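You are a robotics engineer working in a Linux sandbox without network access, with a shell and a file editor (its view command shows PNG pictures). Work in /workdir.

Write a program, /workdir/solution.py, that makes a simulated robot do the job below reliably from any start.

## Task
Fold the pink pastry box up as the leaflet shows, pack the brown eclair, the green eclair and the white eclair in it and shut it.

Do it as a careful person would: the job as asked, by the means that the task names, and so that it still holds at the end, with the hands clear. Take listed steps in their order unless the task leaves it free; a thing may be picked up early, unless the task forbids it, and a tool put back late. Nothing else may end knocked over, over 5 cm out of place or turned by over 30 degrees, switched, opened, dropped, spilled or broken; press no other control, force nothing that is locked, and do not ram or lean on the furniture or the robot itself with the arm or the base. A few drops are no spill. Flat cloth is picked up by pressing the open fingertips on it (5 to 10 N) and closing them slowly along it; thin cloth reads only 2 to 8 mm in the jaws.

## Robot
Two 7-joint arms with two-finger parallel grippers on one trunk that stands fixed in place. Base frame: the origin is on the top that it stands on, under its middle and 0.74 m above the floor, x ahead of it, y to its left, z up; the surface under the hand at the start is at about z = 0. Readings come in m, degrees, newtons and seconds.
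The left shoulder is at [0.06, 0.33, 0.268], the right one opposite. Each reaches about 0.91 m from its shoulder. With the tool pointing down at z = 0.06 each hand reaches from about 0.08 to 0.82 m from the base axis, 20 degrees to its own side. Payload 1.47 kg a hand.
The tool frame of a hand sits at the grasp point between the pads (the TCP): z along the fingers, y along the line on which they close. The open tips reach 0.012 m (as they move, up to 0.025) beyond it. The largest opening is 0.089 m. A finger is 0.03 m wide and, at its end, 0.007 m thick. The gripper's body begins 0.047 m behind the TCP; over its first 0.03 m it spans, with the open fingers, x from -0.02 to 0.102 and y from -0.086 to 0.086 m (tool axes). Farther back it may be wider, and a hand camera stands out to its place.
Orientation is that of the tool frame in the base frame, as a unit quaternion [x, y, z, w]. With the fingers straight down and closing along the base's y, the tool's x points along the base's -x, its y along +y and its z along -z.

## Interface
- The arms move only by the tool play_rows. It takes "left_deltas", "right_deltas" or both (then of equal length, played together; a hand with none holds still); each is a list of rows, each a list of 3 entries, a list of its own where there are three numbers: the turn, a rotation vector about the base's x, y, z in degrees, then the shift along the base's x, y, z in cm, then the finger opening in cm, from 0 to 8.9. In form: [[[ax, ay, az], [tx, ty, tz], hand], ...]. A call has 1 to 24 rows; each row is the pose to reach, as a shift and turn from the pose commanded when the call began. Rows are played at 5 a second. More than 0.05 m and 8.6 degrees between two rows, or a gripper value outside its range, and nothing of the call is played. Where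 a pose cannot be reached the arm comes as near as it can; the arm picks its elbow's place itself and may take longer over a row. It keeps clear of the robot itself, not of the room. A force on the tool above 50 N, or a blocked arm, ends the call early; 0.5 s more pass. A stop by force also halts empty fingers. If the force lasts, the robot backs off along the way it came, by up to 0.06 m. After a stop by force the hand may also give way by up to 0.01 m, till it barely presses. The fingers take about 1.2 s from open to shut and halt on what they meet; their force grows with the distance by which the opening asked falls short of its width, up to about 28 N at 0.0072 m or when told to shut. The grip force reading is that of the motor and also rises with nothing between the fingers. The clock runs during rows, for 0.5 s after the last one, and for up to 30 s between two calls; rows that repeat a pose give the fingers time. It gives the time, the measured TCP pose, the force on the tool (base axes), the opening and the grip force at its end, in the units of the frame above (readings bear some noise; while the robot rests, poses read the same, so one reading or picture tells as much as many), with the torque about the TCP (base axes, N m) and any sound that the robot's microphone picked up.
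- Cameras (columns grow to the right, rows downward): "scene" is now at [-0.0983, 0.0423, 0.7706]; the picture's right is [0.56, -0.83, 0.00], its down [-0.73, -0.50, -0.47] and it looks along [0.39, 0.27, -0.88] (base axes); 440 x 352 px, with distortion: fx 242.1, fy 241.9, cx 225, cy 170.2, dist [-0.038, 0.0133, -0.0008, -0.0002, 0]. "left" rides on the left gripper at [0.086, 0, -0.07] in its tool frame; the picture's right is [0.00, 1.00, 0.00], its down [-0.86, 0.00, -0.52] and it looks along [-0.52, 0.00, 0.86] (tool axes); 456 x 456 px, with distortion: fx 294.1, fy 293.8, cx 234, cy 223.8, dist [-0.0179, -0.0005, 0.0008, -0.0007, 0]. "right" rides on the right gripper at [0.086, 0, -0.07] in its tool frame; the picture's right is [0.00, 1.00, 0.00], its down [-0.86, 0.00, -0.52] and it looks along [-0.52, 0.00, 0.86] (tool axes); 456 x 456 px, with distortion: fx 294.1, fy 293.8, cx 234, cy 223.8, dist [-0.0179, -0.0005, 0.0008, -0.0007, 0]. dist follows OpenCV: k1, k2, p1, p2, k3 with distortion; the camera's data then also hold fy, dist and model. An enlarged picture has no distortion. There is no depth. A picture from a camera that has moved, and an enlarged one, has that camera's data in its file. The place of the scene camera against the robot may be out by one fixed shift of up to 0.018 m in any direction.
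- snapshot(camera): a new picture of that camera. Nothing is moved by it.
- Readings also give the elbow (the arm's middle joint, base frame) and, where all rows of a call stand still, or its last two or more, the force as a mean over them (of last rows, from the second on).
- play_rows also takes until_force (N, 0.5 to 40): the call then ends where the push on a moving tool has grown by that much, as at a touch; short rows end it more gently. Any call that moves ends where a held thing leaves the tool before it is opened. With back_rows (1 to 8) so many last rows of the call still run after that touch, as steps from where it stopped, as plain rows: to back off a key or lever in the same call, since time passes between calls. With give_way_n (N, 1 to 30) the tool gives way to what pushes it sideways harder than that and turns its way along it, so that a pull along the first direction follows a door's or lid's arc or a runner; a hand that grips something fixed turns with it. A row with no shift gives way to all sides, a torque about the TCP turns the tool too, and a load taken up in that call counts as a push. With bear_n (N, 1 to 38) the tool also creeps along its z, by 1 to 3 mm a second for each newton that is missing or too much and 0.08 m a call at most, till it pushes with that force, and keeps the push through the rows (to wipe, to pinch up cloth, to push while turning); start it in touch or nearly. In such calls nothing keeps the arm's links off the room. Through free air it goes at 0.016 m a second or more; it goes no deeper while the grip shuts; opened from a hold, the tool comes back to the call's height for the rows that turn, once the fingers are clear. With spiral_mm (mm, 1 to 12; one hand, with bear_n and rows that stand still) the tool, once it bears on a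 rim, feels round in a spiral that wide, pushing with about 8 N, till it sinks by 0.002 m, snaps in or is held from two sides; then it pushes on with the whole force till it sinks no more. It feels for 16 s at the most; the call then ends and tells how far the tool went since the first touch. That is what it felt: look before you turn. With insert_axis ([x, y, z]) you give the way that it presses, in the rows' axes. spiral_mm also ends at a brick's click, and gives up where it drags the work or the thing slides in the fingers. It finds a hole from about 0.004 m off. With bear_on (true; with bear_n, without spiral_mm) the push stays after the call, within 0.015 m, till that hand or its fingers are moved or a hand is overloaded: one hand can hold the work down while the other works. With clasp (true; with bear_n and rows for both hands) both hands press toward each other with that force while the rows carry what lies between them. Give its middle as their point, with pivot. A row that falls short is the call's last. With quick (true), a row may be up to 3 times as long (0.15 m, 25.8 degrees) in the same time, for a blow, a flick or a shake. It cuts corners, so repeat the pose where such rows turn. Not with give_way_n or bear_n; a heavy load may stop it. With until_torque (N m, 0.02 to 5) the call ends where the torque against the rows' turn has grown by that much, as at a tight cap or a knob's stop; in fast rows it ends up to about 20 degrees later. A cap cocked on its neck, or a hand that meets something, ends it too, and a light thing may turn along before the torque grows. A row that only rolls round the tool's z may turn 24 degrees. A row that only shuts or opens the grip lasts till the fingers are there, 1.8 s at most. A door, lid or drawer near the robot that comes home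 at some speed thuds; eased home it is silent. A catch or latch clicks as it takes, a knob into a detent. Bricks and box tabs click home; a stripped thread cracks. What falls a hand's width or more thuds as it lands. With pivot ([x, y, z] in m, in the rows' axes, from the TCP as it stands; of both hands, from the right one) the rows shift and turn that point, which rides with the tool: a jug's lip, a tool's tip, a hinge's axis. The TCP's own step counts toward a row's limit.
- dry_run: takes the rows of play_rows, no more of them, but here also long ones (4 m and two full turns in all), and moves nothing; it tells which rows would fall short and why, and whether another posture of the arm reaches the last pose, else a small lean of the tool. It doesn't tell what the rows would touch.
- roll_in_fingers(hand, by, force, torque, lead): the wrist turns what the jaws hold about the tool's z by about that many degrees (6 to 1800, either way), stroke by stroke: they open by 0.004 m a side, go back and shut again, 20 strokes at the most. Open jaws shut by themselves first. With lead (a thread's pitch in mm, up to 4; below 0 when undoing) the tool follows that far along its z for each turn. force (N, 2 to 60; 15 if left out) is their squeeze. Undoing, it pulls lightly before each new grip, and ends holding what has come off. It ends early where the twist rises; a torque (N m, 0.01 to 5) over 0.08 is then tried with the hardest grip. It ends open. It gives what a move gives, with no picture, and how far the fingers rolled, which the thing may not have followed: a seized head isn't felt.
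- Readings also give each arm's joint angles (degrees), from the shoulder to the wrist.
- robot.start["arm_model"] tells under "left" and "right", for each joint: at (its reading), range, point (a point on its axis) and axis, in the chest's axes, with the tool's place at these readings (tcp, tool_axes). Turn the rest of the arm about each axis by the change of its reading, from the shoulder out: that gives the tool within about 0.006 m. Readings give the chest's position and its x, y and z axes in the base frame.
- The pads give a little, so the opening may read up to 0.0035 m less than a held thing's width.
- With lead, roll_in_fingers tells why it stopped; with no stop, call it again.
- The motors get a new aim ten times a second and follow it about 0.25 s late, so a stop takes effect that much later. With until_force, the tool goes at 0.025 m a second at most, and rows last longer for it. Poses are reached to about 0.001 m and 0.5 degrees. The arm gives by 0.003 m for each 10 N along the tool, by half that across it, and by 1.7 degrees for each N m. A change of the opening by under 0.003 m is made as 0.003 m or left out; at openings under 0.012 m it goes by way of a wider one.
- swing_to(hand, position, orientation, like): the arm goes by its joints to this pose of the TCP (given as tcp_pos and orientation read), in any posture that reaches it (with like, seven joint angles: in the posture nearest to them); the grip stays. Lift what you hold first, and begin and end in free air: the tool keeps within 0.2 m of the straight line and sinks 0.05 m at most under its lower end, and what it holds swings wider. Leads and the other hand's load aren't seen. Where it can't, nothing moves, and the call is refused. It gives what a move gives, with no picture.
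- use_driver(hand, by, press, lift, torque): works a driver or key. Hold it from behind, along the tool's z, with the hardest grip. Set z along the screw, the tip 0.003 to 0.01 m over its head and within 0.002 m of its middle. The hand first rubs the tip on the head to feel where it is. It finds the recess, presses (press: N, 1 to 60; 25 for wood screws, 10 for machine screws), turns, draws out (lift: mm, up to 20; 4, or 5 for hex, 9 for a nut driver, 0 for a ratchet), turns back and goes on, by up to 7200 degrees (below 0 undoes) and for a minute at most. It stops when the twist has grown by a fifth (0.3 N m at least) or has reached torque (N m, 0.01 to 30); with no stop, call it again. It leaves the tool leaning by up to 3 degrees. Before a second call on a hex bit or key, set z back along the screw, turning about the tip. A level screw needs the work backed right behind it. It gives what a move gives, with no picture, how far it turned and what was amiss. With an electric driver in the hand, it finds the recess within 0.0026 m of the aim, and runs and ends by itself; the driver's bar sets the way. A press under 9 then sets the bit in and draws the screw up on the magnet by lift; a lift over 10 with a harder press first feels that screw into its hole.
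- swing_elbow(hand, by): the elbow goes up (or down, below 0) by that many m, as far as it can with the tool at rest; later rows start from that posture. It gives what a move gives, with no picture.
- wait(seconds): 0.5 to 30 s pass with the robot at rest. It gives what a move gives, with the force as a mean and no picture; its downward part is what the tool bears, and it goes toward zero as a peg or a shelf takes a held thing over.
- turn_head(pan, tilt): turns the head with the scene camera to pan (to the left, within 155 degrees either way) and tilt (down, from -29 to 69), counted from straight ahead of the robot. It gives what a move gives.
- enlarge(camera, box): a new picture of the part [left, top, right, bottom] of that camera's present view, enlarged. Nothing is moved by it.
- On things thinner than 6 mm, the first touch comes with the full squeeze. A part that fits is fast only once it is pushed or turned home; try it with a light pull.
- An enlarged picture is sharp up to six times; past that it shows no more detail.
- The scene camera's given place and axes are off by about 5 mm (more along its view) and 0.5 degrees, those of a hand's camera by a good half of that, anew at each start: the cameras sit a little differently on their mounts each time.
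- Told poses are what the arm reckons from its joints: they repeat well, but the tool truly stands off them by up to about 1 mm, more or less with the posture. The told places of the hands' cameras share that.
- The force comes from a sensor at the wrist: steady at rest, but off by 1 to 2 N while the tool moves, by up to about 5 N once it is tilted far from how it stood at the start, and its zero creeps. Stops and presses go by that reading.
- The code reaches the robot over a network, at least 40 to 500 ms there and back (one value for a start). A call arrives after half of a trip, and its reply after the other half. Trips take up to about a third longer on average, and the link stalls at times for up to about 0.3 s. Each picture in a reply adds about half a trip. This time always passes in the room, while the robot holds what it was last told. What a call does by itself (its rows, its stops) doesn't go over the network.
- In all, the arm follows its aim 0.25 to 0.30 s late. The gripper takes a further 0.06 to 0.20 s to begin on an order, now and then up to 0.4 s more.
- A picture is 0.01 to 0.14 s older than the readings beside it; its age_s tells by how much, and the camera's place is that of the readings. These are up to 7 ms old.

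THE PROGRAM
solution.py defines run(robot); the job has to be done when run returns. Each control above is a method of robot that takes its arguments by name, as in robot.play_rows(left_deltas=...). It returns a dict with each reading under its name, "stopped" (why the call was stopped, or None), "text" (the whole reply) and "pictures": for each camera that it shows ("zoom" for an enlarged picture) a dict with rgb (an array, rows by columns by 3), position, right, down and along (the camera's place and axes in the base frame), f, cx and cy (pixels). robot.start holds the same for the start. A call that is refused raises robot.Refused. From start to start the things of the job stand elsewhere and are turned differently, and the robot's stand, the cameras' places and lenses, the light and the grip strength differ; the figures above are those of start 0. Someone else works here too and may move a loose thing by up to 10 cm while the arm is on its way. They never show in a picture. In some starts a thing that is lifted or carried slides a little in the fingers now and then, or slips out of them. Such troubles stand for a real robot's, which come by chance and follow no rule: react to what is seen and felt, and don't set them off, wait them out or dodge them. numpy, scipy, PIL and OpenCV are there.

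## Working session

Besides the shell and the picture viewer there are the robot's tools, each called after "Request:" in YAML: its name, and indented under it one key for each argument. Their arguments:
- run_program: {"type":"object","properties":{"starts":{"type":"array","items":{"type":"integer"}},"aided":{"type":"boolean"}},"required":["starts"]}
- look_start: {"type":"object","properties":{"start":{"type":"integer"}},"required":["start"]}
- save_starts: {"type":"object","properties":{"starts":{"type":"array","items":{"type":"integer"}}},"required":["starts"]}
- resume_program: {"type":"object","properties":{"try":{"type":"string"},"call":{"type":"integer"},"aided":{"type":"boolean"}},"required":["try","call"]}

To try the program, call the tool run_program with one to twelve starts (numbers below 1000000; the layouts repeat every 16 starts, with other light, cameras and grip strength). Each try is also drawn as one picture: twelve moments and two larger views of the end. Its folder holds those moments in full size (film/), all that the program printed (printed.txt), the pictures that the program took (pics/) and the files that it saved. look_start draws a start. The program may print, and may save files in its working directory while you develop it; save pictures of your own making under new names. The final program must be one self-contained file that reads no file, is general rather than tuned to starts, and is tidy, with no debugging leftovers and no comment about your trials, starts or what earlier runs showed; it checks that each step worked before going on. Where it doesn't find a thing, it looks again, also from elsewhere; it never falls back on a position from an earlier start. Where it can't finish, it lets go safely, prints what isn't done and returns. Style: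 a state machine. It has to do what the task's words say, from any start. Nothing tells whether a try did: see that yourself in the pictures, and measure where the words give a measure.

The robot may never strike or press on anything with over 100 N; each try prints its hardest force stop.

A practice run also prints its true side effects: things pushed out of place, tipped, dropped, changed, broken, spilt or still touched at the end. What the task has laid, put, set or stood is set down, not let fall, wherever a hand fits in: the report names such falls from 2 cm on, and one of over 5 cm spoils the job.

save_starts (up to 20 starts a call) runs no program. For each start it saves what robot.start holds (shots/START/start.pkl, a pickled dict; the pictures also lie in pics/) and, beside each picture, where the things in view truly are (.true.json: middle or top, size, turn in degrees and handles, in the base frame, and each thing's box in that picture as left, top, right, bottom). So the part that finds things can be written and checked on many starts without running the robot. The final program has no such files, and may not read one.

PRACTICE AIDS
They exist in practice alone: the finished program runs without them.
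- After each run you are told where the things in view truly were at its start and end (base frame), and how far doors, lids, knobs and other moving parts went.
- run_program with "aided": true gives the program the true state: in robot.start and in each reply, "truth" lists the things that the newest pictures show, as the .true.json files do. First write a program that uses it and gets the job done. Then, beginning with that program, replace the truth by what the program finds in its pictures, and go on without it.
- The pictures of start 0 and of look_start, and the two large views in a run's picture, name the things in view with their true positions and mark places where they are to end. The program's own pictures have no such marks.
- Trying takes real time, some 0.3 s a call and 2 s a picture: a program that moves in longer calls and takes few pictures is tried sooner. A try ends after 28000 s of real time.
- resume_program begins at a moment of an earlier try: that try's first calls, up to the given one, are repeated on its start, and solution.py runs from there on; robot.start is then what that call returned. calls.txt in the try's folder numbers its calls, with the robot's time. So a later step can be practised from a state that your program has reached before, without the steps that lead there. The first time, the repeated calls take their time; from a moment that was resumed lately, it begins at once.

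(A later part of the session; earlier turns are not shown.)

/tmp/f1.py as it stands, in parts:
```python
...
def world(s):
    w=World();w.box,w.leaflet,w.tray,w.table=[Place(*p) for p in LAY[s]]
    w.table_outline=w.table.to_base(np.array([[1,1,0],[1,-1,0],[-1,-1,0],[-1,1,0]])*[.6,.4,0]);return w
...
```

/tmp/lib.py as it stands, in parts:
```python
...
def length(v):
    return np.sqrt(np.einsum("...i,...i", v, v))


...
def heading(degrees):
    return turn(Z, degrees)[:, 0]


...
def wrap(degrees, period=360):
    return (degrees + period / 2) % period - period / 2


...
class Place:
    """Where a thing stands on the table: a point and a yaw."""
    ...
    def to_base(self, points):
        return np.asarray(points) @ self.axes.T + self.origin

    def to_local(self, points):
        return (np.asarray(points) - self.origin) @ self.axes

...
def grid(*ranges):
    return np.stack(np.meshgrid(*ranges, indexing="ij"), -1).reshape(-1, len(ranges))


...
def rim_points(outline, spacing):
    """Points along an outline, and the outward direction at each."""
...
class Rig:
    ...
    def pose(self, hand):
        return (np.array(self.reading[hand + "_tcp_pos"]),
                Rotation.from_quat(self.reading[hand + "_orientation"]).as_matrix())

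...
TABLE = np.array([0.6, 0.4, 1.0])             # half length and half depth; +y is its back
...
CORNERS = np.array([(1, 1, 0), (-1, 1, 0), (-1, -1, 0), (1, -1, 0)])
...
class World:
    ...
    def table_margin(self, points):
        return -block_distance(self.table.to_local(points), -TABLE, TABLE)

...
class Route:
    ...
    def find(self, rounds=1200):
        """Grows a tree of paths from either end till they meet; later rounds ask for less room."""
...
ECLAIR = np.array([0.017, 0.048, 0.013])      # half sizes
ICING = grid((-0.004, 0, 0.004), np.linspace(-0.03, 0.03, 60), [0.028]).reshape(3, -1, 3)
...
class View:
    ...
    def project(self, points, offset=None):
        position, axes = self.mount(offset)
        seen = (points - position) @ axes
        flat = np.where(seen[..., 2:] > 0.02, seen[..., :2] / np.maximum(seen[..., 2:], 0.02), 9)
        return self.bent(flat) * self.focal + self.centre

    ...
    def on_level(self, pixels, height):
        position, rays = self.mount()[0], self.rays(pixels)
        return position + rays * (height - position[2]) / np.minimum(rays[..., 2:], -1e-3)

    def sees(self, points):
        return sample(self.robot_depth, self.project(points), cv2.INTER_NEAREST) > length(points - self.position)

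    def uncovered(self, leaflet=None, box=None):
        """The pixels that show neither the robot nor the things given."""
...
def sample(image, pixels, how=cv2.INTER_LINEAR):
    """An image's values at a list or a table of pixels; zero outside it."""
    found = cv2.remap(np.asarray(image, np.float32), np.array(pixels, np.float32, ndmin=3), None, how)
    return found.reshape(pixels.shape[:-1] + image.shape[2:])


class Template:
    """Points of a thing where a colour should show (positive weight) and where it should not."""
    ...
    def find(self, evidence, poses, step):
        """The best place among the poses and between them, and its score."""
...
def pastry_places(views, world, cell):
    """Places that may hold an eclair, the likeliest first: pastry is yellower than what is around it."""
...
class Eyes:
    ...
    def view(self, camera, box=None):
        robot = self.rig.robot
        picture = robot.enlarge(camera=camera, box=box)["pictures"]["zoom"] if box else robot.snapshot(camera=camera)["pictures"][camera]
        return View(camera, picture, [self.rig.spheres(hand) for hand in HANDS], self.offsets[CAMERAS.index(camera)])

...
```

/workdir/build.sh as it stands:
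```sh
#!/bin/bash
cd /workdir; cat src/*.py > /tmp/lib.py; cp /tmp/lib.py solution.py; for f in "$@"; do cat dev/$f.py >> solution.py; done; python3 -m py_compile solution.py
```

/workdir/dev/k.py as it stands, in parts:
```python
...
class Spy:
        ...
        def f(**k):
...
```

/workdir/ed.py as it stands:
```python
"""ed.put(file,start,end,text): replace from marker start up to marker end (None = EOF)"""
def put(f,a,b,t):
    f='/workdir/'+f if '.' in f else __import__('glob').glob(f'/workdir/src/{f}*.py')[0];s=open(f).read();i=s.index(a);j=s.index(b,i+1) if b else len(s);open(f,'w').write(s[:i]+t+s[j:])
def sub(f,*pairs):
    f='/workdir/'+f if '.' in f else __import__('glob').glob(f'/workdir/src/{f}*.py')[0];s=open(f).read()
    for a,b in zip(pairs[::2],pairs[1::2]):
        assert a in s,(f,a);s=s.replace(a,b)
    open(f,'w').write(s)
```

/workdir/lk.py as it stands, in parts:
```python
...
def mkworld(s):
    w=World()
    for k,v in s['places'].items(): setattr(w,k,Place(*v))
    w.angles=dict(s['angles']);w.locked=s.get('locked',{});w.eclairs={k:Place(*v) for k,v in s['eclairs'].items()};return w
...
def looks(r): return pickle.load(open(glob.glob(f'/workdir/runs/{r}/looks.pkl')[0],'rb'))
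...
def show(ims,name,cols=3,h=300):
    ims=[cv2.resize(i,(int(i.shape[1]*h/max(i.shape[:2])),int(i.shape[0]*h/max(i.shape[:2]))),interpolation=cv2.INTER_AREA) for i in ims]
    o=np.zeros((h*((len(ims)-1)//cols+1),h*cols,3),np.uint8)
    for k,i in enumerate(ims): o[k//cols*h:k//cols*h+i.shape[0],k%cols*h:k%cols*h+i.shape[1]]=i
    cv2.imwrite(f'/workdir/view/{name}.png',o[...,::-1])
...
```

View /workdir/view/a.png

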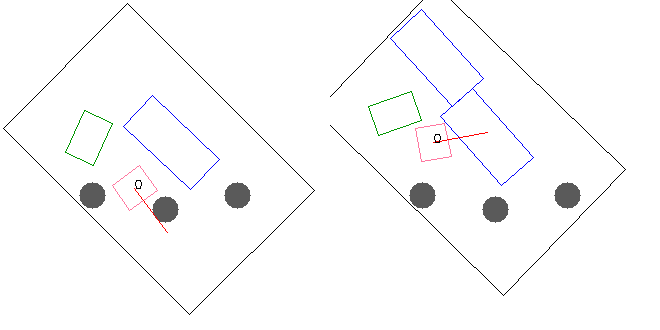

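```bash
cd /workdir; sed -n 85,240p src/e_see.py; cat /tmp/te.py
```

```text
def sample(image, pixels, how=cv2.INTER_LINEAR):
    """An image's values at a list or a table of pixels; zero outside it."""
    found = cv2.remap(np.asarray(image, np.float32), np.array(pixels, np.float32, ndmin=3), None, how)
    return found.reshape(pixels.shape[:-1] + image.shape[2:])


class Template:
    """Points of a thing where a colour should show (positive weight) and where it should not."""

    def __init__(self, inside, outside, strictness=1):
        self.points = np.vstack([inside, outside])
        self.weights = np.concatenate([np.full(len(inside), 1 / len(inside)), np.full(len(outside), -1 / len(outside))])
        self.strictness = strictness

    def scores(self, evidence, poses):
        found = []
        for part in np.array_split(poses, len(poses) // 500 + 1):
            points = placed(self.points, part)
            votes = np.array([sample(image, view.project(points)) for view, image in evidence]) * self.weights
            found.append(np.minimum(votes, votes * self.strictness).sum((0, 2)))
        return np.concatenate(found)

    def find(self, evidence, poses, step):
        """The best place among the poses and between them, and its score."""
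        around = grid(*[(-1, 0, 1)] * 3) * step
        for keep in (60, 30, 15, 8, 4):
            around = around / 2
            poses = poses[np.argsort(-self.scores(evidence, poses))[:keep]]
            poses = np.unique((poses[:, None] + around).reshape(-1, 3).round(6), axis=0)
        scores = self.scores(evidence, poses)
        return Place(*poses[scores.argmax()]), scores.max()


def on_face(spots):
    """Points of the leaflet from their places on its face, in mm from the middle of its foot."""
    return np.array(spots) / 1000 @ turn(X, LEAFLET_SLOPE).T[:2] - LEAFLET * Y


def find_table(views):
    """The rectangle of the table's size that has the clearest edges in the table's plane."""
    cell, size = 0.005, 461
    ticks = (np.arange(size) - size // 2) * cell
    plane = grid(ticks, ticks, [0]).reshape(size, size, 3)
    slope, count = 0, 1e-3
    for view in views:
        known = ndimage.binary_erosion(view.sees(plane), iterations=3)[..., None, None]
        flat = cv2.medianBlur(sample(view.light, view.project(plane)), 5)
        slope, count = slope + np.stack(np.gradient(flat, axis=(0, 1)), -1) * known, count + known
    slope = np.float32(slope / count)
    a, b = (TABLE[:2] / cell).round().astype(int)
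    best = (0, None)
    for yaw in np.arange(0, 180, 0.75):
        axes = turn(Z, yaw)
        pixels = (plane @ axes.T)[..., 1::-1] / cell + size // 2
        u, v = (sample(np.tanh(length(slope @ np.float32(axes[:2, i])) / 0.05), pixels) for i in (0, 1))
        ends, sides = ndimage.uniform_filter1d(u - v, 2 * b, 1), ndimage.uniform_filter1d(v - u, 2 * a, 0)
        score = ends[2 * a:, b:-b] + ends[:-2 * a, b:-b] + sides[a:-a, 2 * b:] + sides[a:-a, :-2 * b]
        if score.max() > best[0]:
            i, j = np.unravel_index(score.argmax(), score.shape)
            best = (score.max(), Place(*(axes @ plane[i + a, j + b])[:2], yaw))
    return best[::-1]


def table_poses(world, spacing, yaws):
    spots = world.table.to_base(grid(np.arange(-TABLE[0], TABLE[0], spacing), np.arange(-TABLE[1], TABLE[1], spacing), [0]))
    return (spots[:, None] + np.outer(yaws, Z)).reshape(-1, 3)


def find_leaflet(views, poses, box=None):
    """Goes by its ten pink drawings."""
    drawings = np.vstack([grid((-152, -51, 51, 152), (141, 222)), [(-99, 48), (102, 48)]])
    inside = drawings[:, None] + [(0, 0), (-20, -5), (20, 5), (0, 15), (0, -15)]
    square = drawings[-1] + grid((-32, 0, 32), (-29, 0, 29))
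    between = [grid((-200, -102, 0, 102, 200), (110, 182, 260)), grid((-152, -51, 51, 152), (95, 182, 268)),
               grid((-185, -160, -38, 10, 55, 149, 185), (20, 48, 76))]
    evidence = [(view, np.clip(view.pink - np.median(view.pink), 0, 0.35) * view.uncovered(box=box)) for view in views]
    return Template(on_face(np.vstack([*inside, square])), on_face(np.vstack(between))).find(evidence, poses, (0.02, 0.02, 8))


def find_box(views, world, poses):
    """Lays the box, folded as it is known to be, over what is pink."""
    frames = panel_frames(world.angles)

    def template(spacing, strictness):
        inside, outside = (np.vstack([(points + d * normals) @ axes.T + shift for name, (axes, shift) in frames.items()
                                      for points, normals in [rim_points(PANELS[name].outline, spacing)] for d in offsets])
                           for offsets in ((-0.004,), (0.006, 0.018)))
        columns = outside[:, None] * [1, 1, 0] + np.outer(np.arange(0, 0.2, 0.004), Z)
        return Template(inside, outside[card_gap(frames, columns, 0) > 0.003], strictness)

    evidence = [(view, np.clip((view.pink - PINK) * 10, -1, 1) * view.uncovered(world.leaflet)) for view in views]
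    poses = poses[np.argsort(-template(0.15, 1).scores(evidence, poses))[:600]]
    return template(0.015, 5).find(evidence, poses, (0.025, 0.025, 8))


def pastry_places(views, world, cell):
    """Places that may hold an eclair, the likeliest first: pastry is yellower than what is around it."""
    ends = [heading(a) * ECLAIR[0] + Y * np.sign(180 - a) * (ECLAIR[1] - ECLAIR[0]) for a in range(15, 360, 30)]
    rim, outward = rim_points(np.array(ends) + 0.015 * Z, 0.009)
    bare = grid((-0.006, 0, 0.006), (-0.045, -0.042, 0.042, 0.045), [0.02])
    template = Template(np.vstack([bare, rim - 0.001 * outward]), np.vstack([rim + d * outward for d in (0.003, 0.007)]))
    evidence, spots = [], [np.empty((0, 3))]
    for view in views:
        shown = view.uncovered(world.leaflet) & (world.table_margin(view.on_level(view.pixels, 0)) > 0.015)
        yellow, span = view.light @ np.float32([0.3, 0.7, -1]), int(0.045 * view.focal[0] / view.position[2])
        baked = np.clip(yellow - ndimage.grey_opening(ndimage.gaussian_filter(yellow, 2), span) - 0.1, 0, 0.6) * shown
        evidence.append((view, baked))
        spots.append(view.on_level(view.pixels[baked > 0.3], 0.015))
    cells = np.unique((np.vstack(spots) / cell).round(), axis=0)
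    nearby = np.arange(-round(0.016 / cell), round(0.016 / cell) + 1)
    cells = np.unique((cells[:, None] + grid(nearby, nearby, [0])).reshape(-1, 3), axis=0)
    poses = (cells[:, None] * [cell, cell, 0] + np.outer(range(0, 180, 9), Z)).reshape(-1, 3)
    places = []
    while len(poses) and len(places) < 5:
        place, score = template.find(evidence, poses, (cell, cell, 9))
        if score < 0.05:
            break
        places.append(place)
        spines = place.to_local(placed(np.outer((-0.033, 0, 0.033), Y), poses))
        poses = poses[block_distance(spines, -0.033 * Y, 0.033 * Y).min(1) > 0.027]
    return places


def icing_colour(view, place):
    """None if no eclair shows there. The piped zigzag is light on the brown one and dark on the white one."""
    light = sample(view.light, view.project(place.to_base(ICING)))
    piping = light[..., 2] - ndimage.median_filter(light[..., 2], (1, 13))
    if view.sees(place.to_base(ICING * (4, 1.6, 0.7))).mean() < 0.88:
        return None
    if np.percentile(light @ (-1, 2, -1), 40) > 0.35:
        return "green"
    if np.percentile(ndimage.maximum_filter1d(np.abs(piping), 13), 25) < 0.13:
        return None
    return "brown" if piping.mean() > 0 else "white"


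def find_tray(view, world, point):
    """The tray near a point, by the thin lines of its rim, and how clear they are."""
    grey = view.light.mean(-1)
    lines = np.minimum(ndimage.morphological_gradient(grey, 5), 0.35)
    lines *= view.uncovered(world.leaflet, Shape(world.box_state()))
    rim, outward = rim_points(CORNERS * (TRAY - 0.005) + 0.008 * Z, 0.01)
    template = Template(rim, np.vstack([rim + d * outward for d in (-0.007, 0.007)]))
    shifts = np.arange(-0.1, 0.101, 0.006)
    return template.find([(view, lines)], point + grid(shifts, shifts, range(0, 180, 5)), (0.006, 0.006, 5))


CAMERAS = ("scene", *HANDS)
MOUNT_ERROR = np.repeat([(0.01, 0.005, 0.008), (0.0003, 0.003, 0.005), (0.0003, 0.003, 0.005)], 3)
RIMS = [rim_points(panel.outline, 0.007) for panel in PANELS.values()]
RIM_POINT, RIM_NORMAL = (np.vstack(part) for part in zip(*RIMS))
RIM_PANEL = np.repeat(np.arange(len(RIMS)), [len(points) for points, _ in RIMS])
RIM_IS_CUT = card_gap(panel_frames({}), (RIM_POINT + 0.001 * RIM_NORMAL)[:, None], 0) > 0
RIM_IS_CUT |= np.abs(RIM_NORMAL).max(1) < 0.9999


rows=[];miss=[];cue=[]
for r in sorted(glob.glob('runs/0[5-9]*/looks.pkl')):
  r=r.split('/')[1];LK=looks(r)
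  for k,l in enumerate(x for x in LK if x['kind']=='eclairs'):
    if not l['pics'] or l['pics'][-1]['camera']=='scene' or not l['pics'][-1]['truth']: continue
    w=mkworld(l['before']);p=l['pics'][-1];v=V(p,l['before']['offsets'])
    T=[t for t in p['truth'] if t['name']=='eclair'];got=set()
    if k==0 and LK[0]['kind']=='survey' and T:
        cue.append([int(min(length(q.origin[:2]-t['centre'][:2]) for t in T)*100) for q in pastry_places([V(x,l['before']['offsets']) for x in LK[0]['pics']],w,.008)[:2]])
    for pl in pastry_places([v],w,.004):
        c=icing_colour(v,pl)
        if not c: continue
        d=[length(pl.origin[:2]-t['centre'][:2]) for t in T]+[9];i=np.argmin(d);got.add(i)
        rows.append((d[i]<.012,c,f'{r}.{k}',d[i]*1e3,abs(wrap(pl.yaw-T[i]['yaw'],180)) if T else 0))
    miss+=[f'{r}.{k}' for i,t in enumerate(T) if i not in got and v.sees(Place(*t['centre'][:2],t['yaw']).to_base(ICING*[4,1.6,1])).mean()>.9]
for ok in (True,False):
  for c in ('brown','green','white'):
    a=np.array([x[3:] for x in rows if x[0]==ok and x[1]==c])
    if len(a): print(ok,c,len(a),a.mean(0).round(1),a.max(0).round(1))
print(miss,cue,[x for x in rows if x[3]>4 or x[4]>3.5])
```

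```bash
cd /workdir; ./py <<'E'
for r in sorted(glob.glob('runs/06[4-7]*/looks.pkl')):
    r=r.split('/')[1];o=[]
    for l in looks(r):
        if l['kind']=='leaflet':
            T=[t for p in l['pics'] for t in p['truth'] or [] if t['name']=='leaflet']
            if T:
                t=Place(*T[-1]['centre'][:2],T[-1]['yaw']);f=lambda p:'%d,%d,%d'%(*(t.to_local(p*[1,1,0])[:2]*1e3),wrap(p[2]-t.yaw,180))
                o.append(f(l['before']['places']['leaflet'])+'>'+f(l['after']['places']['leaflet']))
    if len(o)>1: print(r[1:3]+r[9:],*o[:5])
ims=[]
for l in looks('067_start2'):
    if l['kind']=='eclairs' and l['before']['call']>545:
        w=mkworld(l['before']);p=l['pics'][-1];v=V(p,l['before']['offsets']);T=[t for t in p['truth'] if t['name']=='eclair']
        P=pastry_places([v],w,.004);t=min(T,key=lambda t:length(np.array(t['centre'][:2])-w.tray.origin[:2]));tp=Place(*t['centre'][:2],t['yaw'])
        def pip(pl):
            light=sample(v.light,v.project(pl.to_base(ICING)));x=light[...,2]-ndimage.median_filter(light[...,2],(1,13));return round(float(np.percentile(ndimage.maximum_filter1d(np.abs(x),13),25)),2),round(v.sees(pl.to_base(ICING*(4,1.6,.7))).mean(),2)
        print(p['call'],[(int(length(q.origin-tp.origin)*1e3),int(wrap(q.yaw-tp.yaw,180)),pip(q)) for q in P],pip(tp))
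        im=rgb(p).copy()
        for q in P: cv2.polylines(im,[np.int32(v.project(q.to_base(CORNERS*[.017,.05,0]+.015*Z)))],True,(0,255,0),1)
        ims.append(im)
show(ims[:2],'a',2,330)
E
```

```text
644 3,2,0>-3,0,1 3,3,0>3,16,-5
650 -3,-3,1>-4,-5,1 -3,-4,0>-7,-5,2 -6,-3,1>-7,-7,2 4,-11,-1>-8,-2,1
654 2,2,1>-3,0,1 2,3,0>-4,22,-1 -12,2,2>-6,0,3 -17,-9,-1>-4,-5,3
6710 -2,4,0>1,-1,2 1,17,-3>8,20,-3 8,20,-3>1,22,-3 1,22,-3>-4,7,-1 0,2,-2>-5,5,5
6711 -2,1,1>0,1,1 -3,-6,0>-1,0,1 -11,0,-3>-5,-1,0 -12,-23,-3>-8,-2,2
672 0,1,0>0,-3,0 0,1,0>-5,-5,1
676 -4,-1,1>-6,-3,1 -5,0,0>-10,-2,1 -10,-2,1>-12,0,1 -12,0,1>-11,0,1 -11,0,1>-18,7,0
562 [(30, -62, (0.03, 1.0))] (0.32, 1.0)
566 [(21, -43, (0.04, 1.0))] (0.36, 1.0)
570 [(0, 0, (0.27, 1.0))] (0.3, 1.0)
579 [(10, 20, (0.12, 1.0)), (384, 50, (0.0, 0.24))] (0.36, 1.0)
583 [(10, 19, (0.09, 1.0)), (386, 48, (0.0, 0.22))] (0.35, 1.0)
587 [] (0.28, 1.0)
595 [(24, -44, (0.1, 1.0))] (0.27, 1.0)
600 [(0, 0, (0.26, 1.0)), (35, 0, (0.01, 1.0))] (0.25, 1.0)
615 [(32, 66, (0.04, 1.0)), (56, 79, (0.02, 1.0))] (0.33, 1.0)
619 [(32, 65, (0.04, 1.0)), (61, 71, (0.02, 1.0))] (0.34, 1.0)
623 [(19, -2, (0.29, 1.0))] (0.28, 1.0)
634 [(3, 11, (0.4, 1.0)), (385, 44, (0.0, 0.39))] (0.42, 1.0)
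```

View /workdir/view/a.png

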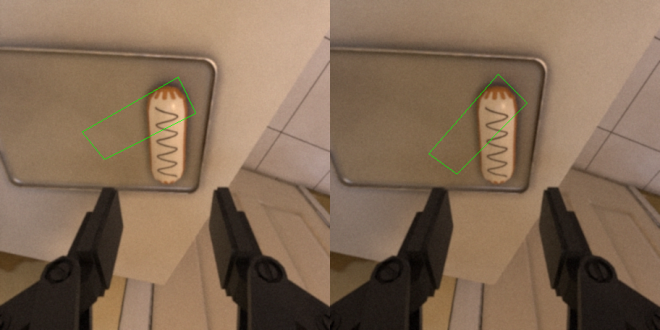

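```bash
cd /workdir; ./py <<'E'
ims=[]
for l in looks('067_start2'):
    if l['kind']=='eclairs' and l['pics'] and l['pics'][-1]['call'] in(562,587,623):
        w=mkworld(l['before']);p=l['pics'][-1];view=V(p,l['before']['offsets'])
        shown = view.uncovered(w.leaflet) & (w.table_margin(view.on_level(view.pixels, 0)) > 0.015)
        yellow, span = view.light @ np.float32([0.3, 0.7, -1]), int(0.045 * view.focal[0] / view.position[2])
        baked = np.clip(yellow - ndimage.grey_opening(ndimage.gaussian_filter(yellow, 2), span) - 0.1, 0, 0.6)
        ims.append(np.uint8(np.stack([baked*420,baked*420,~shown*120],-1)))
for r in ('067_start2','067_start8','067_start6'):
    l=looks(r)[0];w=mkworld(l['after']);print(w.table.pose)
    t=np.arange(-.6,1.1,.006);pl=grid(t[::-1],t[::-1],[0]).reshape(len(t),len(t),3);acc=0;cnt=1e-3
    for p in l['pics'][:5]:
        v=V(p,l['after']['offsets']);m=v.sees(pl)[...,None];acc=acc+sample(rgb(p),v.project(pl))*m;cnt=cnt+m
    im=np.uint8(acc/cnt);c=w.table.to_base(CORNERS*TABLE);cv2.polylines(im,[np.int32((t[-1]-c[:,1::-1])/.006)],True,(0,255,0),1);ims.append(im)
show(ims,'a',3,280)
E
```

```text
[  0.297   0.092 225.   ]
[  0.226   0.028 225.   ]
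[  0.313   0.114 225.75 ]
```

View /workdir/view/a.png

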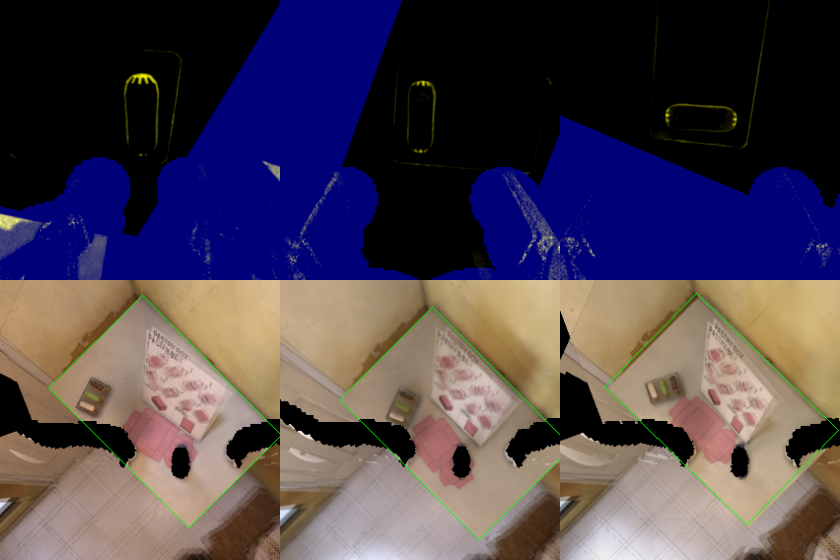

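```bash
cd /workdir; cat > /tmp/te2.py <<'E'
CAP,DIL,TH,OUT=eval(sys.argv[1])
def pastry_places(views, world, cell):
    ends = [heading(a) * ECLAIR[0] + Y * np.sign(180 - a) * (ECLAIR[1] - ECLAIR[0]) for a in range(15, 360, 30)]
    rim, outward = rim_points(np.array(ends) + 0.015 * Z, 0.009)
    bare = grid((-0.006, 0, 0.006), (-0.045, -0.042, 0.042, 0.045), [0.02])
    template = Template(np.vstack([bare, rim - 0.001 * outward]), np.vstack([rim + d * outward for d in OUT]))
    evidence, spots = [], [np.empty((0, 3))]
    for view in views:
        shown = view.uncovered(world.leaflet) & (world.table_margin(view.on_level(view.pixels, 0)) > 0.015)
        yellow, span = view.light @ np.float32([0.3, 0.7, -1]), int(0.045 * view.focal[0] / view.position[2])
        baked = (yellow - ndimage.grey_opening(ndimage.gaussian_filter(yellow, 2), span) - TH) * shown
        ev=np.clip(baked,0,CAP)
        if DIL: ev=ndimage.gaussian_filter(ndimage.grey_dilation(ev,span//DIL|1),span/60)
        evidence.append((view, ev))
        spots.append(view.on_level(view.pixels[baked > 0.4-TH], 0.015))
    cells = np.unique((np.vstack(spots) / cell).round(), axis=0)
    nearby = np.arange(-round(0.016 / cell), round(0.016 / cell) + 1)
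    cells = np.unique((cells[:, None] + grid(nearby, nearby, [0])).reshape(-1, 3), axis=0)
    global NEAR;NEAR=cells*cell
    poses = (cells[:, None] * [cell, cell, 0] + np.outer(range(0, 180, 9), Z)).reshape(-1, 3)
    return template,evidence,poses
for l in looks('067_start2'):
    if l['kind']=='eclairs' and l['pics'] and l['pics'][-1]['call'] in(562,579,587,595,615,623):
        w=mkworld(l['before']);p=l['pics'][-1];v=V(p,l['before']['offsets']);T=[t for t in p['truth'] if t['name']=='eclair']
        t=min(T,key=lambda t:length(np.array(t['centre'][:2])-w.tray.origin[:2]));tp=Place(*t['centre'][:2],t['yaw'])
        tm,ev,poses=pastry_places([v],w,.004)
        print('%.2f/%.2f/%d'%(tm.find(ev,tp.pose[None],(.004,.004,9))[1],tm.find(ev,poses,(.004,.004,9))[1] if len(poses) else 0,length(NEAR[:,:2]-tp.origin[:2]).min()*1e3 if len(poses) else 99),end=' ')
print()
E
for a in "(.6,0,.1,(.003,.007))" "(.3,20,.1,(.004,.008))"; do ./py "$a" < /tmp/te2.py; done
```

```text
0.15/0.09/13 0.20/0.15/11 0.18/0.04/20 0.14/0.06/20 0.15/0.08/13 0.20/0.05/21 
0.14/0.08/13 0.15/0.10/11 0.18/0.05/20 0.17/0.06/20 0.12/0.08/13 0.21/0.07/21 
```

```bash
cd /workdir; python3 - <<'E'
from ed import *
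sub('e','nearby = np.arange(-round(0.016 / cell), round(0.016 / cell) + 1)','nearby = np.arange(-round(0.048 / cell), round(0.048 / cell) + 1)')
E
./build.sh k; time ./py < /tmp/te.py
```

```text
True brown 102 [1.2 0.5] [6.6 1.9]
True green 85 [1.6 0.4] [5.7 1.6]
True white 89 [1.8 1.1] [6.  4.1]
['067_start2.4', '067_start2.16', '067_start8.5'] [[0, 0], [0, 8], [], [0, 0], [0, 8], [], [0, 0], [], [0, 0], [0, 0], [0, 8], [], [9, 0], [0, 0], [3, 2], [0, 0], [0, 4], [0, 0], [0, 0], [0, 0]] [(True, 'white', '060_start4.2', 1.8582585934148101, 4.09375), (True, 'white', '060_start4.3', 1.7001838135919156, 4.09375), (True, 'white', '060_start4.4', 2.0000000000000018, 3.53125), (True, 'white', '064_start4.0', 4.017539669997054, 3.21875), (True, 'white', '066_start3.0', 2.1286732957408003, 3.84375), (True, 'green', '067_start10.0', 5.4600824169603674, 0.5), (True, 'white', '067_start10.0', 5.821565511097501, 0.3125), (True, 'white', '067_start10.0', 5.031152949374482, 0.15625), (True, 'green', '067_start10.1', 4.596194077712544, 0.0625), (True, 'brown', '067_start10.1', 5.392413652530761, 0.59375), (True, 'white', '067_start10.1', 4.339138739427422, 0.15625), (True, 'green', '067_start11.0', 4.451123453691192, 0.875), (True, 'brown', '067_start11.0', 4.596194077712563, 0.21875), (True, 'white', '067_start11.0', 4.650268809434611, 0.40625), (True, 'white', '067_start11.1', 1.3806701271483661, 3.53125), (True, 'white', '067_start2.0', 4.25183783792372, 0.1875), (True, 'white', '067_start2.11', 1.3975424859373784, 3.84375), (True, 'white', '067_start6.1', 1.7500000000000293, 4.0), (True, 'green', '067_start7.0', 5.6527095272975245, 0.46875), (True, 'brown', '067_start7.0', 6.578848683470379, 0.375), (True, 'white', '067_start7.0', 5.975209201358561, 0.28125), (True, 'white', '067_start8.2',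 2.500000000000002, 3.875)]
real	5m33.763s
user	5m24.456s
sys	0m3.456s
```

```bash
cd /workdir; cat src/f_fold.py src/c_rig.py
```

```text
# ---------------------------------------------------------------- holding and folding

ABOVE_WALLS = 0.075
EDGE_PUSH = 19


def standing_on(spots, tool, gap, normal=Z):
    """The TCP that puts the foremost part of the fingertips on a spot of a surface."""
    corners = np.array([(x * FINGER_HALF_WIDTH, y * (gap / 2 + FINGER_THICKNESS), tip_reach(gap))
                        for x in (-1, 1) for y in (-1, 1)]) @ tool.T
    return np.asarray(spots) - corners[corners @ normal < (corners @ normal).min() + 1e-4].mean(0)


def track(box, points, tools, gaps):
    """Rows for Rig.play from poses in the box frame."""
    count = len(points)
    return list(zip(box.to_base(points), box.axes @ np.broadcast_to(tools, (count, 3, 3)), np.broadcast_to(gaps, count)))


class Crease:
    """A panel's crease in the box frame, with the panel itself unfolded."""

    def __init__(self, name, angles):
        panel = PANELS[name]
        axes, shift = panel_frames(angles)[panel.parent]
        self.pivot = axes @ panel.pivot + shift
        self.outward, self.axis, self.up = axes @ panel.outward, axes @ panel.axis, axes @ Z

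    def at(self, radius, degrees, behind=CARD / 2):
        """A point on the outer face of the panel folded that far."""
        c, s = np.cos(np.radians(degrees)), np.sin(np.radians(degrees))
        return self.pivot + self.outward * (radius * c + behind * s) + self.up * (radius * s - behind * c)


def touch_down(rig, hand, point):
    """Lowers the hand to where it should touch; tells how much higher it did."""
    if rig.through(hand, point + 0.005 * Z, until_force=8):
        raise Trouble("a hand met something on its way down")
    if not rig.through(hand, point - 0.005 * Z, step=0.001, until_force=2):
        return 0
    return rig.aim[hand][0][2] - point[2]


def bear(rig, hand, push):
    """Pushes with a force and keeps pushing; gives how far the arm is strained by it."""
    strain = rig.give(hand) @ push
    rig.shift(hand, 0 * Z, rows=int(length(push) / 2.5), bear_n=float(push @ unit(strain)), bear_on=True,
              insert_axis=unit(strain).tolist())
    return strain


class Pressing:
    """Holds the box down with shut fingers on one of the spots, upright or leaning away from the work."""

    def __init__(self, spots, away, force, leans=(20, 35)):
        self.spots, self.away, self.force, self.leans = spots, away, force, leans

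    def ways(self, angles):
        leans = [(0, 0)] + [(lean, self.away + t) for lean in self.leans for t in (-60, 0, 60)]
        raised = {name: frame for name, frame in panel_frames(angles).items() if frame[0][2, 2] < 0.95}
        fingers, ways = grid((-0.008, 0.008), [0], np.arange(-0.07, 0.02, 0.005)), []
        for spot, (lean, toward), yaw in itertools.product(self.spots, leans, range(0, 360, 45)):
            tool = pointing_down(toward + yaw, lean, toward)
            point = standing_on([*spot, CARD], tool, 0)
            ways.append(Way([point + tool[:, 2] * ABOVE_WALLS / tool[2, 2], point], tool, 0.0, lean / 100, point))
        room = card_gap(raised, np.array([way.footing + fingers @ way.tool.T for way in ways]), 0.01)
        return list(itertools.compress(ways, room > 0.003))

    def hold(self, rig, box, hand, way):
        touch_down(rig, hand, box.to_base(way.points[-1]))
        self.strain = bear(rig, hand, -self.force * (Z + 0.15 * heading(box.yaw + self.away)))

    def let_go(self, rig, box, hand, way):
        eased = rig.aim[hand][0] - self.strain
        rig.through(hand, [eased, eased + 0.015 * Z], rows=2)
        rig.aim[hand] = rig.pose(hand)
        rig.through(hand, box.to_base(way.points[0]))


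class Squaring:
    """Presses both back ears down with open fingers, which draws the sides upright."""

    # finger gap and height of the tips, in mm
    STAGES = np.array([(88, 80), (88, 70), (88, 61), (75, 55), (62, 50), (54, 46), (54, 44), (54, 44)]) / 1000

    def ways(self, angles):
        ways = []
        for yaw, lean in itertools.product((90, 270), (0, 10, 20)):
            tool = pointing_down(yaw, lean, 90)
            path = np.array([[0, 0.07, z] - tool[:, 2] * tip_reach(gap) for gap, z in self.STAGES])
            ways.append(Way(path[[0, -1]], tool, self.STAGES[0, 0], lean / 50, path=path))
        return ways

    def hold(self, rig, box, hand, way):
        rig.play({hand: track(box, way.path, way.tool, self.STAGES[:, 0])})

    def let_go(self, rig, box, hand, way):
        rig.through(hand, box.to_base(way.points[0]), step=0.008)


class Raising:
    """Lifts a flat panel by friction on its cut edge, then folds it past upright so that it stays."""

    def __init__(self, name, over, alongs, press=0):
        self.name, self.over, self.alongs, self.press = name, over, alongs, press
        self.crease = Crease(name, {})
        self.reach = PANELS[name].depth
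        self.radius = self.reach - 0.006

    def ways(self, angles):
        crease, ways = self.crease, []
        out = bearing(crease.outward)
        for along, yaw, lean in itertools.product(self.alongs, (0, 180), (0, -20, 20)):
            tool = pointing_down(out + yaw, lean, out + 90)
            offset = standing_on(crease.outward * FINGER_HALF_WIDTH, tool, 0) + crease.axis * along
            start = crease.at(self.reach + 0.01, 0)
            end = crease.at(self.reach + 0.01, self.over * 0.47)
            spots = [start + ABOVE_WALLS * Z, start, crease.at(self.radius, 45), crease.at(self.radius, 90),
                     crease.at(self.radius, self.over), end + 0.025 * Z]
            ways.append(Way(spots + offset, tool, 0.0, abs(lean) / 60, crease.at(-0.02, 0) + crease.axis * along,
                            offset=offset, thrust=crease.outward))
        return ways

    def feel_edge(self, rig, box, hand, way):
        """Touches the table and the edge; gives the map from card points to TCP points."""
        error = Z * (touch_down(rig, hand, box.to_base(way.points[1])) - 0.0002)
        edge, outward = box.to_base(self.crease.at(self.reach, 0) + way.offset) + error, box.axes @ self.crease.outward
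        rig.through(hand, box.to_base(way.points[1]) + error + 0.0007 * Z)
        for _ in range(3):
            touched = rig.through(hand, edge - 0.006 * outward + 0.0006 * Z, box.axes @ way.tool, step=0.001, until_force=2.5)
            early = (rig.aim[hand][0] - edge) @ outward
            if early < 0.0025:
                break
        error = error + outward * early * touched
        return lambda points: box.to_base(points + way.offset) + error

    def squeezed_arc(self, rig, box, hand, crease, reach, push=EDGE_PUSH):
        """The first 48 degrees of the edge's way, with the push that makes it follow."""
        give = box.axes.T @ rig.give(hand) @ box.axes
        return [crease.at(reach, a) + give @ (push * (crease.at(0, a) - crease.at(1, a)) - Z * (a == 0))
                for a in (0, 0, 0, 5, 12, 21, 30, 39, 48)]

    def do(self, rig, box, hand, way):
        place = self.feel_edge(rig, box, hand, way)
        path = self.squeezed_arc(rig, box, hand, self.crease, self.reach)
        path += [self.crease.at(self.radius - 0.002 * (a < 70 or a > 125), a) for a in (*np.linspace(57, self.over, 12), self.over)]
        if self.press:
            give = box.axes.T @ rig.give(hand) @ box.axes
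            push = give @ (self.crease.at(0, self.over, 0) - self.crease.at(0, self.over, self.press))
            path += [path[-1] + push * share for share in (0.4, 0.8, 1, 1)]
        rig.through(hand, place(path))
        self.withdraw(rig, box, hand, way, place)

    def withdraw(self, rig, box, hand, way, place):
        path = [self.crease.at(self.radius, a) for a in np.linspace(self.over, self.over * 0.47, 6)[1:]]
        path.append(self.crease.at(self.reach + 0.01, self.over * 0.47))
        rig.through(hand, [*place(path), box.to_base(way.points[-1])])


class RaisingFront(Raising):
    """The front wall hangs behind two more creases: its edge is first bent off the table."""

    def __init__(self):
        super().__init__("front wall", 103, (0,))
        self.reach, self.radius = 0.108, 0.089

    def do(self, rig, box, hand, way):
        place = self.feel_edge(rig, box, hand, way)
        top = Crease("wall top", {})
        top.pivot = top.pivot - 0.0035 * Y
        path = self.squeezed_arc(rig, box, hand, top, 0.0525)
        path += [top.at(0.045, 56), top.at(0.045, 56), top.at(0.07, 45), top.at(0.062, 2), top.at(0.062, 2)]
        rig.through(hand, place(path))
        lift = [self.crease.at(0.102, a) - 0.012 * Z for a in np.linspace(8, 80, 12)]
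        curl = [Y * y + Z * z for y, z in ((-0.055, 0.09), (-0.04, 0.087), (-0.028, 0.078), (-0.024, 0.067))]
        rig.through(hand, place(lift + curl + curl[-1:]), step=0.008)
        rig.through(hand, place(curl[::-1] + [Y * -0.115 + Z * 0.085, Y * -0.115 + Z * 0.12]))


def lid_frame(back, lid=0):
    return panel_frames({"back wall": back, "lid": lid})["lid"]


class Lifting:
    """Takes the lid by a wing and swings it off the table with the back wall."""

    name = "back wall"
    GAP = 0.024

    def ways(self, angles):
        ways = []
        for word, yaw, lean in itertools.product(HANDS, (90, 270), (22, 35, 48)):
            wing = Crease(word + " lid wing", {})
            tool = turn(wing.axis, 8) @ pointing_down(yaw, lean, 90)
            point = wing.at(0.026, 97, 0) + 0.01 * Y - tool[:, 2] * tip_reach(0)
            poses = [(axes @ point + shift, axes @ tool) for axes, shift in map(lid_frame, np.linspace(0, 60, 16))]
            keys = [(point + 0.05 * Z, tool), *poses[::3], (poses[-1][0] + 0.02 * Z, poses[-1][1])]
            ways.append(Way(*zip(*keys), self.GAP, poses=poses))
        return ways

    def do(self, rig, box, hand, way):
        rig.through(hand, box.to_base(way.points[1]))
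        rig.grip(hand, 0)
        rig.play({hand: track(box, *zip(*way.poses), 0.0)})
        rig.grip(hand, self.GAP)
        rig.through(hand, box.to_base(way.points[-1]))


def on_panel(name, angles, radius, tool):
    """The TCP that puts shut fingertips on the middle line of a panel's outer face."""
    axes, shift = panel_frames(angles)[name]
    return standing_on(axes @ (PANELS[name].pivot + radius * Y - CARD / 2 * Z) + shift, tool, 0, -axes[:, 2])


class Pushing:
    """Gets under the end of the lid and pushes the back wall upright."""

    name = "back wall"
    # angles of the back wall and the lid, and where on the lid the finger bears
    STAGES = [(50, 3, 0.115), (68, 5, 0.114), (85, 8, 0.112), (90, 18, 0.11)]

    def tools(self):
        return [pointing_down(*choice) for choice in itertools.product(range(0, 360, 90), (20, 35, 48), (55, 90, 125))]

    def paths(self, angles):
        under = min(angles["back wall"] + 0.7 * angles["lid"] - 6, 36)
        stages = [(under, 0, 0.145), (under, 0, 0.118), (under / 2 + 25, 0, 0.116)] + self.STAGES
        for tool in self.tools():
            path = np.array([on_panel("lid", {"back wall": back, "lid": lid}, radius, tool) for back, lid, radius in stages])
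            wedge = under + np.degrees(np.arctan2(-tool[1, 2], -tool[2, 2]))
            if wedge > 42 and path[1, 2] > standing_on(0.002 * Z, tool, 0)[2]:
                yield tool, path

    def ways(self, angles):
        return [Way([path[0] - 0.06 * tool[:, 2], *path[::2], path[3] - 0.05 * tool[:, 2]], tool, 0.0, abs(tool[0, 2]), path=path)
                for tool, path in self.paths(angles)]

    def do(self, rig, box, hand, way):
        rig.through(hand, box.to_base([*way.path, *way.path[:2:-1], way.points[-1]]), step=0.012)


class Shutting(Pushing):
    """Pushes the lid over, then spans its crease: one finger presses, the other backs the box."""

    name = "lid"
    STAGES = Pushing.STAGES + [(90, 32, 0.102), (90, 45, 0.094), (90, 57, 0.084)]
    GAP = 0.085

    def tools(self):
        return [pointing_down(yaw, 33, 90) for yaw in (0, 180)]

    def astride(self, tool, lid):
        across = np.cross(X, tool[:, 2]) * self.GAP / 2
        ahead = 2 * across[1] - CARD
        height = (CARD / 2 + ahead * np.cos(np.radians(lid))) / np.sin(np.radians(lid))
        return Crease("lid", {"back wall": 90}).pivot - ahead * Y + height * Z + across - tool[:, 2] * tip_reach(self.GAP)

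    def ways(self, angles):
        return [Way([path[0] - 0.06 * tool[:, 2], *path[::2], *(self.astride(tool, lid) for lid in (64, 92, 55))],
                    tool, 0.0, path=path) for tool, path in self.paths(angles)]


class Tucking(Pressing):
    """Holds the front wall down while the lid comes over, then bends the flap in behind it."""

    # angles of the lid and the flap, and where on the flap the finger bears
    BEND = [(64, 30, 0.034), (64, 45, 0.034), (64, 60, 0.033), (64, 74, 0.031), (64, 88, 0.029), (64, 102, 0.027),
            (64, 116, 0.026)]
    LEAD = [(lid, 118, 0.026) for lid in (66, 68, 70, 72, 74, 75)]

    GAP = 0.017

    def __init__(self):
        super().__init__([(0, -0.066, 0.046)], 90, 12)

    def hold(self, rig, box, hand, way):
        rig.through(hand, box.to_base(way.points[-1] + 0.006 * Z))
        rig.through(hand, box.to_base(way.points[-1] - 0.008 * Z), step=0.002, until_force=4)
        self.strain = bear(rig, hand, -self.force * Z)

    def let_go(self, rig, box, hand, way):
        """Comes off the wall and out from under the flap."""
        free = way.points[-1] + 0.007 * Z
        out = free - 0.04 * Y + 0.02 * Z
        rig.through(hand, [rig.aim[hand][0] - self.strain, *box.to_base([free, out])], rows=2)
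        rig.through(hand, box.to_base(out * [1, 1, 0] + (way.path[0] + 0.01) * Z), gap=0.0)

    def on_flap(self, tool, lid, flap, wanted):
        """As near to the flap's edge as the front wall lets the finger come."""
        for radius in np.arange(wanted, 0.016, -0.001):
            point = on_panel("lid flap", {"back wall": 90, "lid": lid, "lid flap": flap}, radius, tool)
            if point[2] > standing_on(0.057 * Z, tool, 0)[2]:
                return point
        return None

    def ways(self, angles):
        ways = []
        for yaw, lean, toward in itertools.product((0, 180), (54,), (-90, -100, -80)):
            tool = pointing_down(yaw, lean, toward)
            point = self.spots[0] - tool[:, 2] * tip_reach(self.GAP)
            path = [self.on_flap(tool, *stage) for stage in self.BEND + self.LEAD]
            if path[-1] is not None:
                ways.append(Way([point - 0.07 * tool[:, 2], point], tool, self.GAP, abs(toward + 90) / 30, path=np.array(path)))
        return ways


class Sweeping:
    """Swings an ear of a raised side inward with an upright finger."""

    def __init__(self, name, over=135):
        self.name, self.over = name, over

    def path(self, angles, tool, degrees):
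        panel = PANELS[self.name]
        side, inward = Crease(panel.parent, {}), -PANELS[panel.parent].outward
        points = []
        for a, height in zip(np.radians(degrees), np.interp(degrees, (60, 130), (0.028, 0.012))):
            hinge = side.at(height, angles[panel.parent], 0) * X + panel.pivot * Y + 0.012 * Z
            ahead = inward * np.cos(a) - panel.outward * np.sin(a)
            girth = np.abs(ahead @ tool[:, :2]) @ [FINGER_HALF_WIDTH, 0.008] + CARD / 2
            points.append(hinge + 0.036 * (panel.outward * np.cos(a) + inward * np.sin(a)) - ahead * girth)
        return np.array(points) - tool[:, 2] * tip_reach(0)

    def ways(self, angles):
        ways = []
        for yaw in range(0, 360, 30):
            tool = pointing_down(yaw)
            path = self.path(angles, tool, [angles[self.name] - 30, 50, self.over, 65])
            lift = (ABOVE_WALLS - 0.005) * Z
            ways.append(Way([path[0] + lift, *path, path[-1] + lift], tool, 0.0, angles=dict(angles)))
        return ways

    def do(self, rig, box, hand, way):
        sweep = [*np.linspace(way.angles[self.name] - 30, self.over, 12), *np.linspace(self.over, 65, 5)]
        rig.through(hand, box.to_base([*self.path(way.angles, way.tool, sweep), way.points[-1]]), step=0.025)


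class Rolling:
    """Rolls the inner wall over the ears, then takes the double wall between the fingers."""

    name = "inner wall"
    # y and height of the outer pad's tip and the finger gap, in mm, and how far the hand leans out
    ROLL = [(-145, 120, 0, 0), (-145, 80, 0, 0), (-120, 84, 0, 0), (-87, 96, 0, 0), (-67, 96, 0, 0), (-49, 92, 0, 0),
            (-42, 85, 0, 0), (-41, 74, 0, 0), (-40, 60, 0, 0), (-82, 60, 45, 0), (-75, 48, 37, 0)]
    PINCH = [(-72, 36, 29, 0), (-71, 28, 22, 0), (-71, 22, 16, 0), (-70, 22, 8, 0), (-70, 22, 8, 0)]

    def stages(self, angles):
        """A wall that was rolled before and has sprung back is first pushed upright by the outer finger."""
        if angles["wall top"] + angles["inner wall"] < 65:
            return self.ROLL + self.PINCH
        _, y, z = Crease("front wall", {}).at(0.038, max(angles["front wall"] - 10, 15)) * 1000
        return [(-145, 85, 72, 36), (-135, z, 72, 36), (y, z, 72, 36), (-92, 32, 72, 36), (-72, 38, 72, 36),
                (-72, 38, 42, 24), *self.PINCH]

    def ways(self, angles):
        y, z, gaps, leans = (between(np.array(self.stages(angles)), (6, 6, 6, 5)) / (1000, 1000, 1000, 1)).T
        leans = np.array([turn(X, lean) for lean in leans])
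        path = np.stack([0 * y, y, z], 1) + apply(leans, np.outer(gaps / 2, Y) + np.outer(tip_reach(gaps), Z))
        keys = np.linspace(0, len(y) - 1, 7).astype(int)
        return [Way(points[keys], tools[keys], gaps[0], rows=(points, tools, gaps))
                for points, tools in ((path + x * X, leans @ pointing_down(yaw)) for yaw, x in ((0, 0.035), (180, -0.035)))]

    def do(self, rig, box, hand, way):
        rig.play({hand: track(box, *way.rows)})

    def let_go(self, rig, box, hand, way):
        rig.grip(hand, 0.03)
        rig.shift(hand, 0.06 * Z)


class Seating:
    """Presses on top of the double wall, harder each time, till both tabs have clicked into the floor."""

    def ways(self, angles):
        ways = []
        for x, lean, off, yaw in itertools.product((-0.064, 0.064), (25, 38), (0, 25), range(0, 360, 90)):
            toward = off if x > 0 else 180 - off
            tool = pointing_down(toward + yaw, lean, toward)
            point = standing_on([x, -0.064, 0.055], tool, 0)
            ways.append(Way([point + 0.03 * Z, point], tool, 0.0, (lean + off) / 100))
        return ways

    def do(self, rig, box, hand, way):
        for force, aside in ((37, 0), (46, 0), (46, -0.003), (46, 0.003)):
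            if rig.clicks < 2:
                point = box.to_base(way.points[-1] + aside * Y)
                rig.through(hand, point + 0.008 * Z)
                rig.through(hand, [point - rig.give(hand) @ Z * force] * 2, step=0.003)
                rig.through(hand, point + 0.008 * Z)
        rig.through(hand, box.to_base(way.points[0]))

TOUCHED = "as much as was asked"
PARTED = "held thing left the tool"


class Rig:
    """The robot's calls in terms of absolute poses; keeps the newest readings."""

    def __init__(self, robot):
        self.robot = robot
        self.reading = robot.start
        self.aim = {hand: self.pose(hand) for hand in HANDS}
        self.gap = {hand: float(np.clip(self.opening(hand), 0, 0.089)) for hand in HANDS}
        self.clicks = 0
        self.carrying = False

    def pose(self, hand):
        return (np.array(self.reading[hand + "_tcp_pos"]),
                Rotation.from_quat(self.reading[hand + "_orientation"]).as_matrix())

    def joints(self, hand):
        return np.array(self.reading[hand + "_joint angles"], float)

    def force(self, hand):
        return np.array(self.reading.get(hand + "_mean force", self.reading[hand + "_force"]))

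    def opening(self, hand):
        return self.reading[hand + "_finger_gap"]

    def spheres(self, hand):
        return Postures(hand, self.joints(hand)).spheres(self.gap[hand])[0]

    def give(self, hand):
        return Postures(hand, self.joints(hand)).give()[0]

    def call(self, name, **arguments):
        """Makes a call; gives the reason if it was stopped."""
        try:
            self.reading = getattr(self.robot, name)(**arguments)
        except self.robot.Refused as refusal:
            self.aim = {hand: self.pose(hand) for hand in HANDS}
            raise Refusal(f"{name} was refused: {refusal}")
        self.clicks += str(self.reading.get("heard")).count("click")
        stopped = self.reading["stopped"] or ""
        if stopped:
            self.aim = {hand: self.pose(hand) for hand in HANDS}
            if TOUCHED not in stopped and (PARTED not in stopped or self.carrying):
                raise Trouble(stopped)
        return stopped

    def rows(self, hand, track):
        point, tool = self.aim[hand]
        return [[Rotation.from_matrix(t @ tool.T).as_rotvec(degrees=True).tolist(),
                 ((p - point) * 100).tolist(), float(g * 100)] for p, t, g in track]

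    def rehearse(self, arms):
        """Asks the robot whether the arms can follow these postures; the first to finish stays."""
        count = max(len(arm.tcp) for arm in arms.values())
        if count > 1:
            steps = np.linspace(1, count - 1, min(count - 1, 24)).round().astype(int)
            rows = {hand + "_deltas": self.rows(hand, [(arm.tcp[k], arm.tool[k], self.gap[hand])
                                                       for k in np.minimum(steps, len(arm.tcp) - 1)])
                    for hand, arm in arms.items()}
            try:
                verdict = self.robot.dry_run(**rows)["text"]
            except self.robot.Refused as refusal:
                raise Refusal(refusal)
            if "fall short" in verdict:
                raise Refusal(verdict)

    def play(self, tracks, **options):
        """Plays each hand's track of (point, tool, gap) as rows; tells whether a touch ended them."""
        done, count = 0, len(next(iter(tracks.values())))
        while done < count:
            parts = {hand: track[done:done + 24] for hand, track in tracks.items()}
            for hand, part in parts.items():
                options[hand + "_deltas"] = self.rows(hand, part)
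                self.aim[hand], self.gap[hand] = part[-1][:2], float(part[-1][2])
            stopped = self.call("play_rows", **options)
            if TOUCHED in stopped:
                return True
            if any(hand + " hand out of reach" in self.reading["text"] for hand in tracks):
                self.aim.update({hand: self.pose(hand) for hand in tracks})
                raise Trouble("a hand fell short")
            row = re.search(r"row (\d+)", stopped)
            done += max(int(row[1]) - 2, 0) if row else 24
        return False

    def through(self, hand, points, tools=None, gap=None, step=0.02, rows=1, **options):
        """Goes along straight lines through the points, `step` m a row at most."""
        point, old = self.aim[hand]
        points = np.reshape(points, (-1, 3))
        tools = np.broadcast_to(old if tools is None else tools, (len(points), 3, 3))
        gap = self.gap[hand] if gap is None else gap
        track = []
        for goal, tool in zip(points, tools):
            twist = Rotation.from_matrix(tool @ old.T).as_rotvec()
            n = int(max(rows, np.ceil(length(goal - point) / step), np.ceil(np.degrees(length(twist)) / 7)))
            track += [(point + (goal - point) * k / n, Rotation.from_rotvec(twist * k / n).as_matrix() @ old, gap)
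                      for k in range(1, n + 1)]
            point, old = goal, tool
        return self.play({hand: track}, **options)

    def shift(self, hand, by, **options):
        return self.through(hand, self.aim[hand][0] + by, **options)

    def grip(self, hand, gap):
        if abs(gap - self.gap[hand]) > 1e-4:
            self.shift(hand, 0 * Z, gap=gap)

    def swing(self, hand, joints):
        """Goes to a posture by the joints; a swing that is refused is tried in halves."""
        start, arm = self.joints(hand), Postures(hand, joints)
        if np.abs(joints - start).max() < 0.3:
            return
        try:
            self.call("swing_to", hand=hand, position=arm.tcp[0].tolist(), like=[float(q) for q in joints],
                      orientation=Rotation.from_matrix(arm.tool[0]).as_quat().tolist())
        except Refusal:
            if np.abs(joints - start).max() < 6:
                raise
            self.swing(hand, (start + joints) / 2)
            self.swing(hand, joints)
        self.aim[hand] = (arm.tcp[0], arm.tool[0])
        if length(arm.spheres(self.gap[hand])[0] - self.spheres(hand))[LINK > 2].max() > 0.03:
            raise Refusal("an arm came to another posture than planned")
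```

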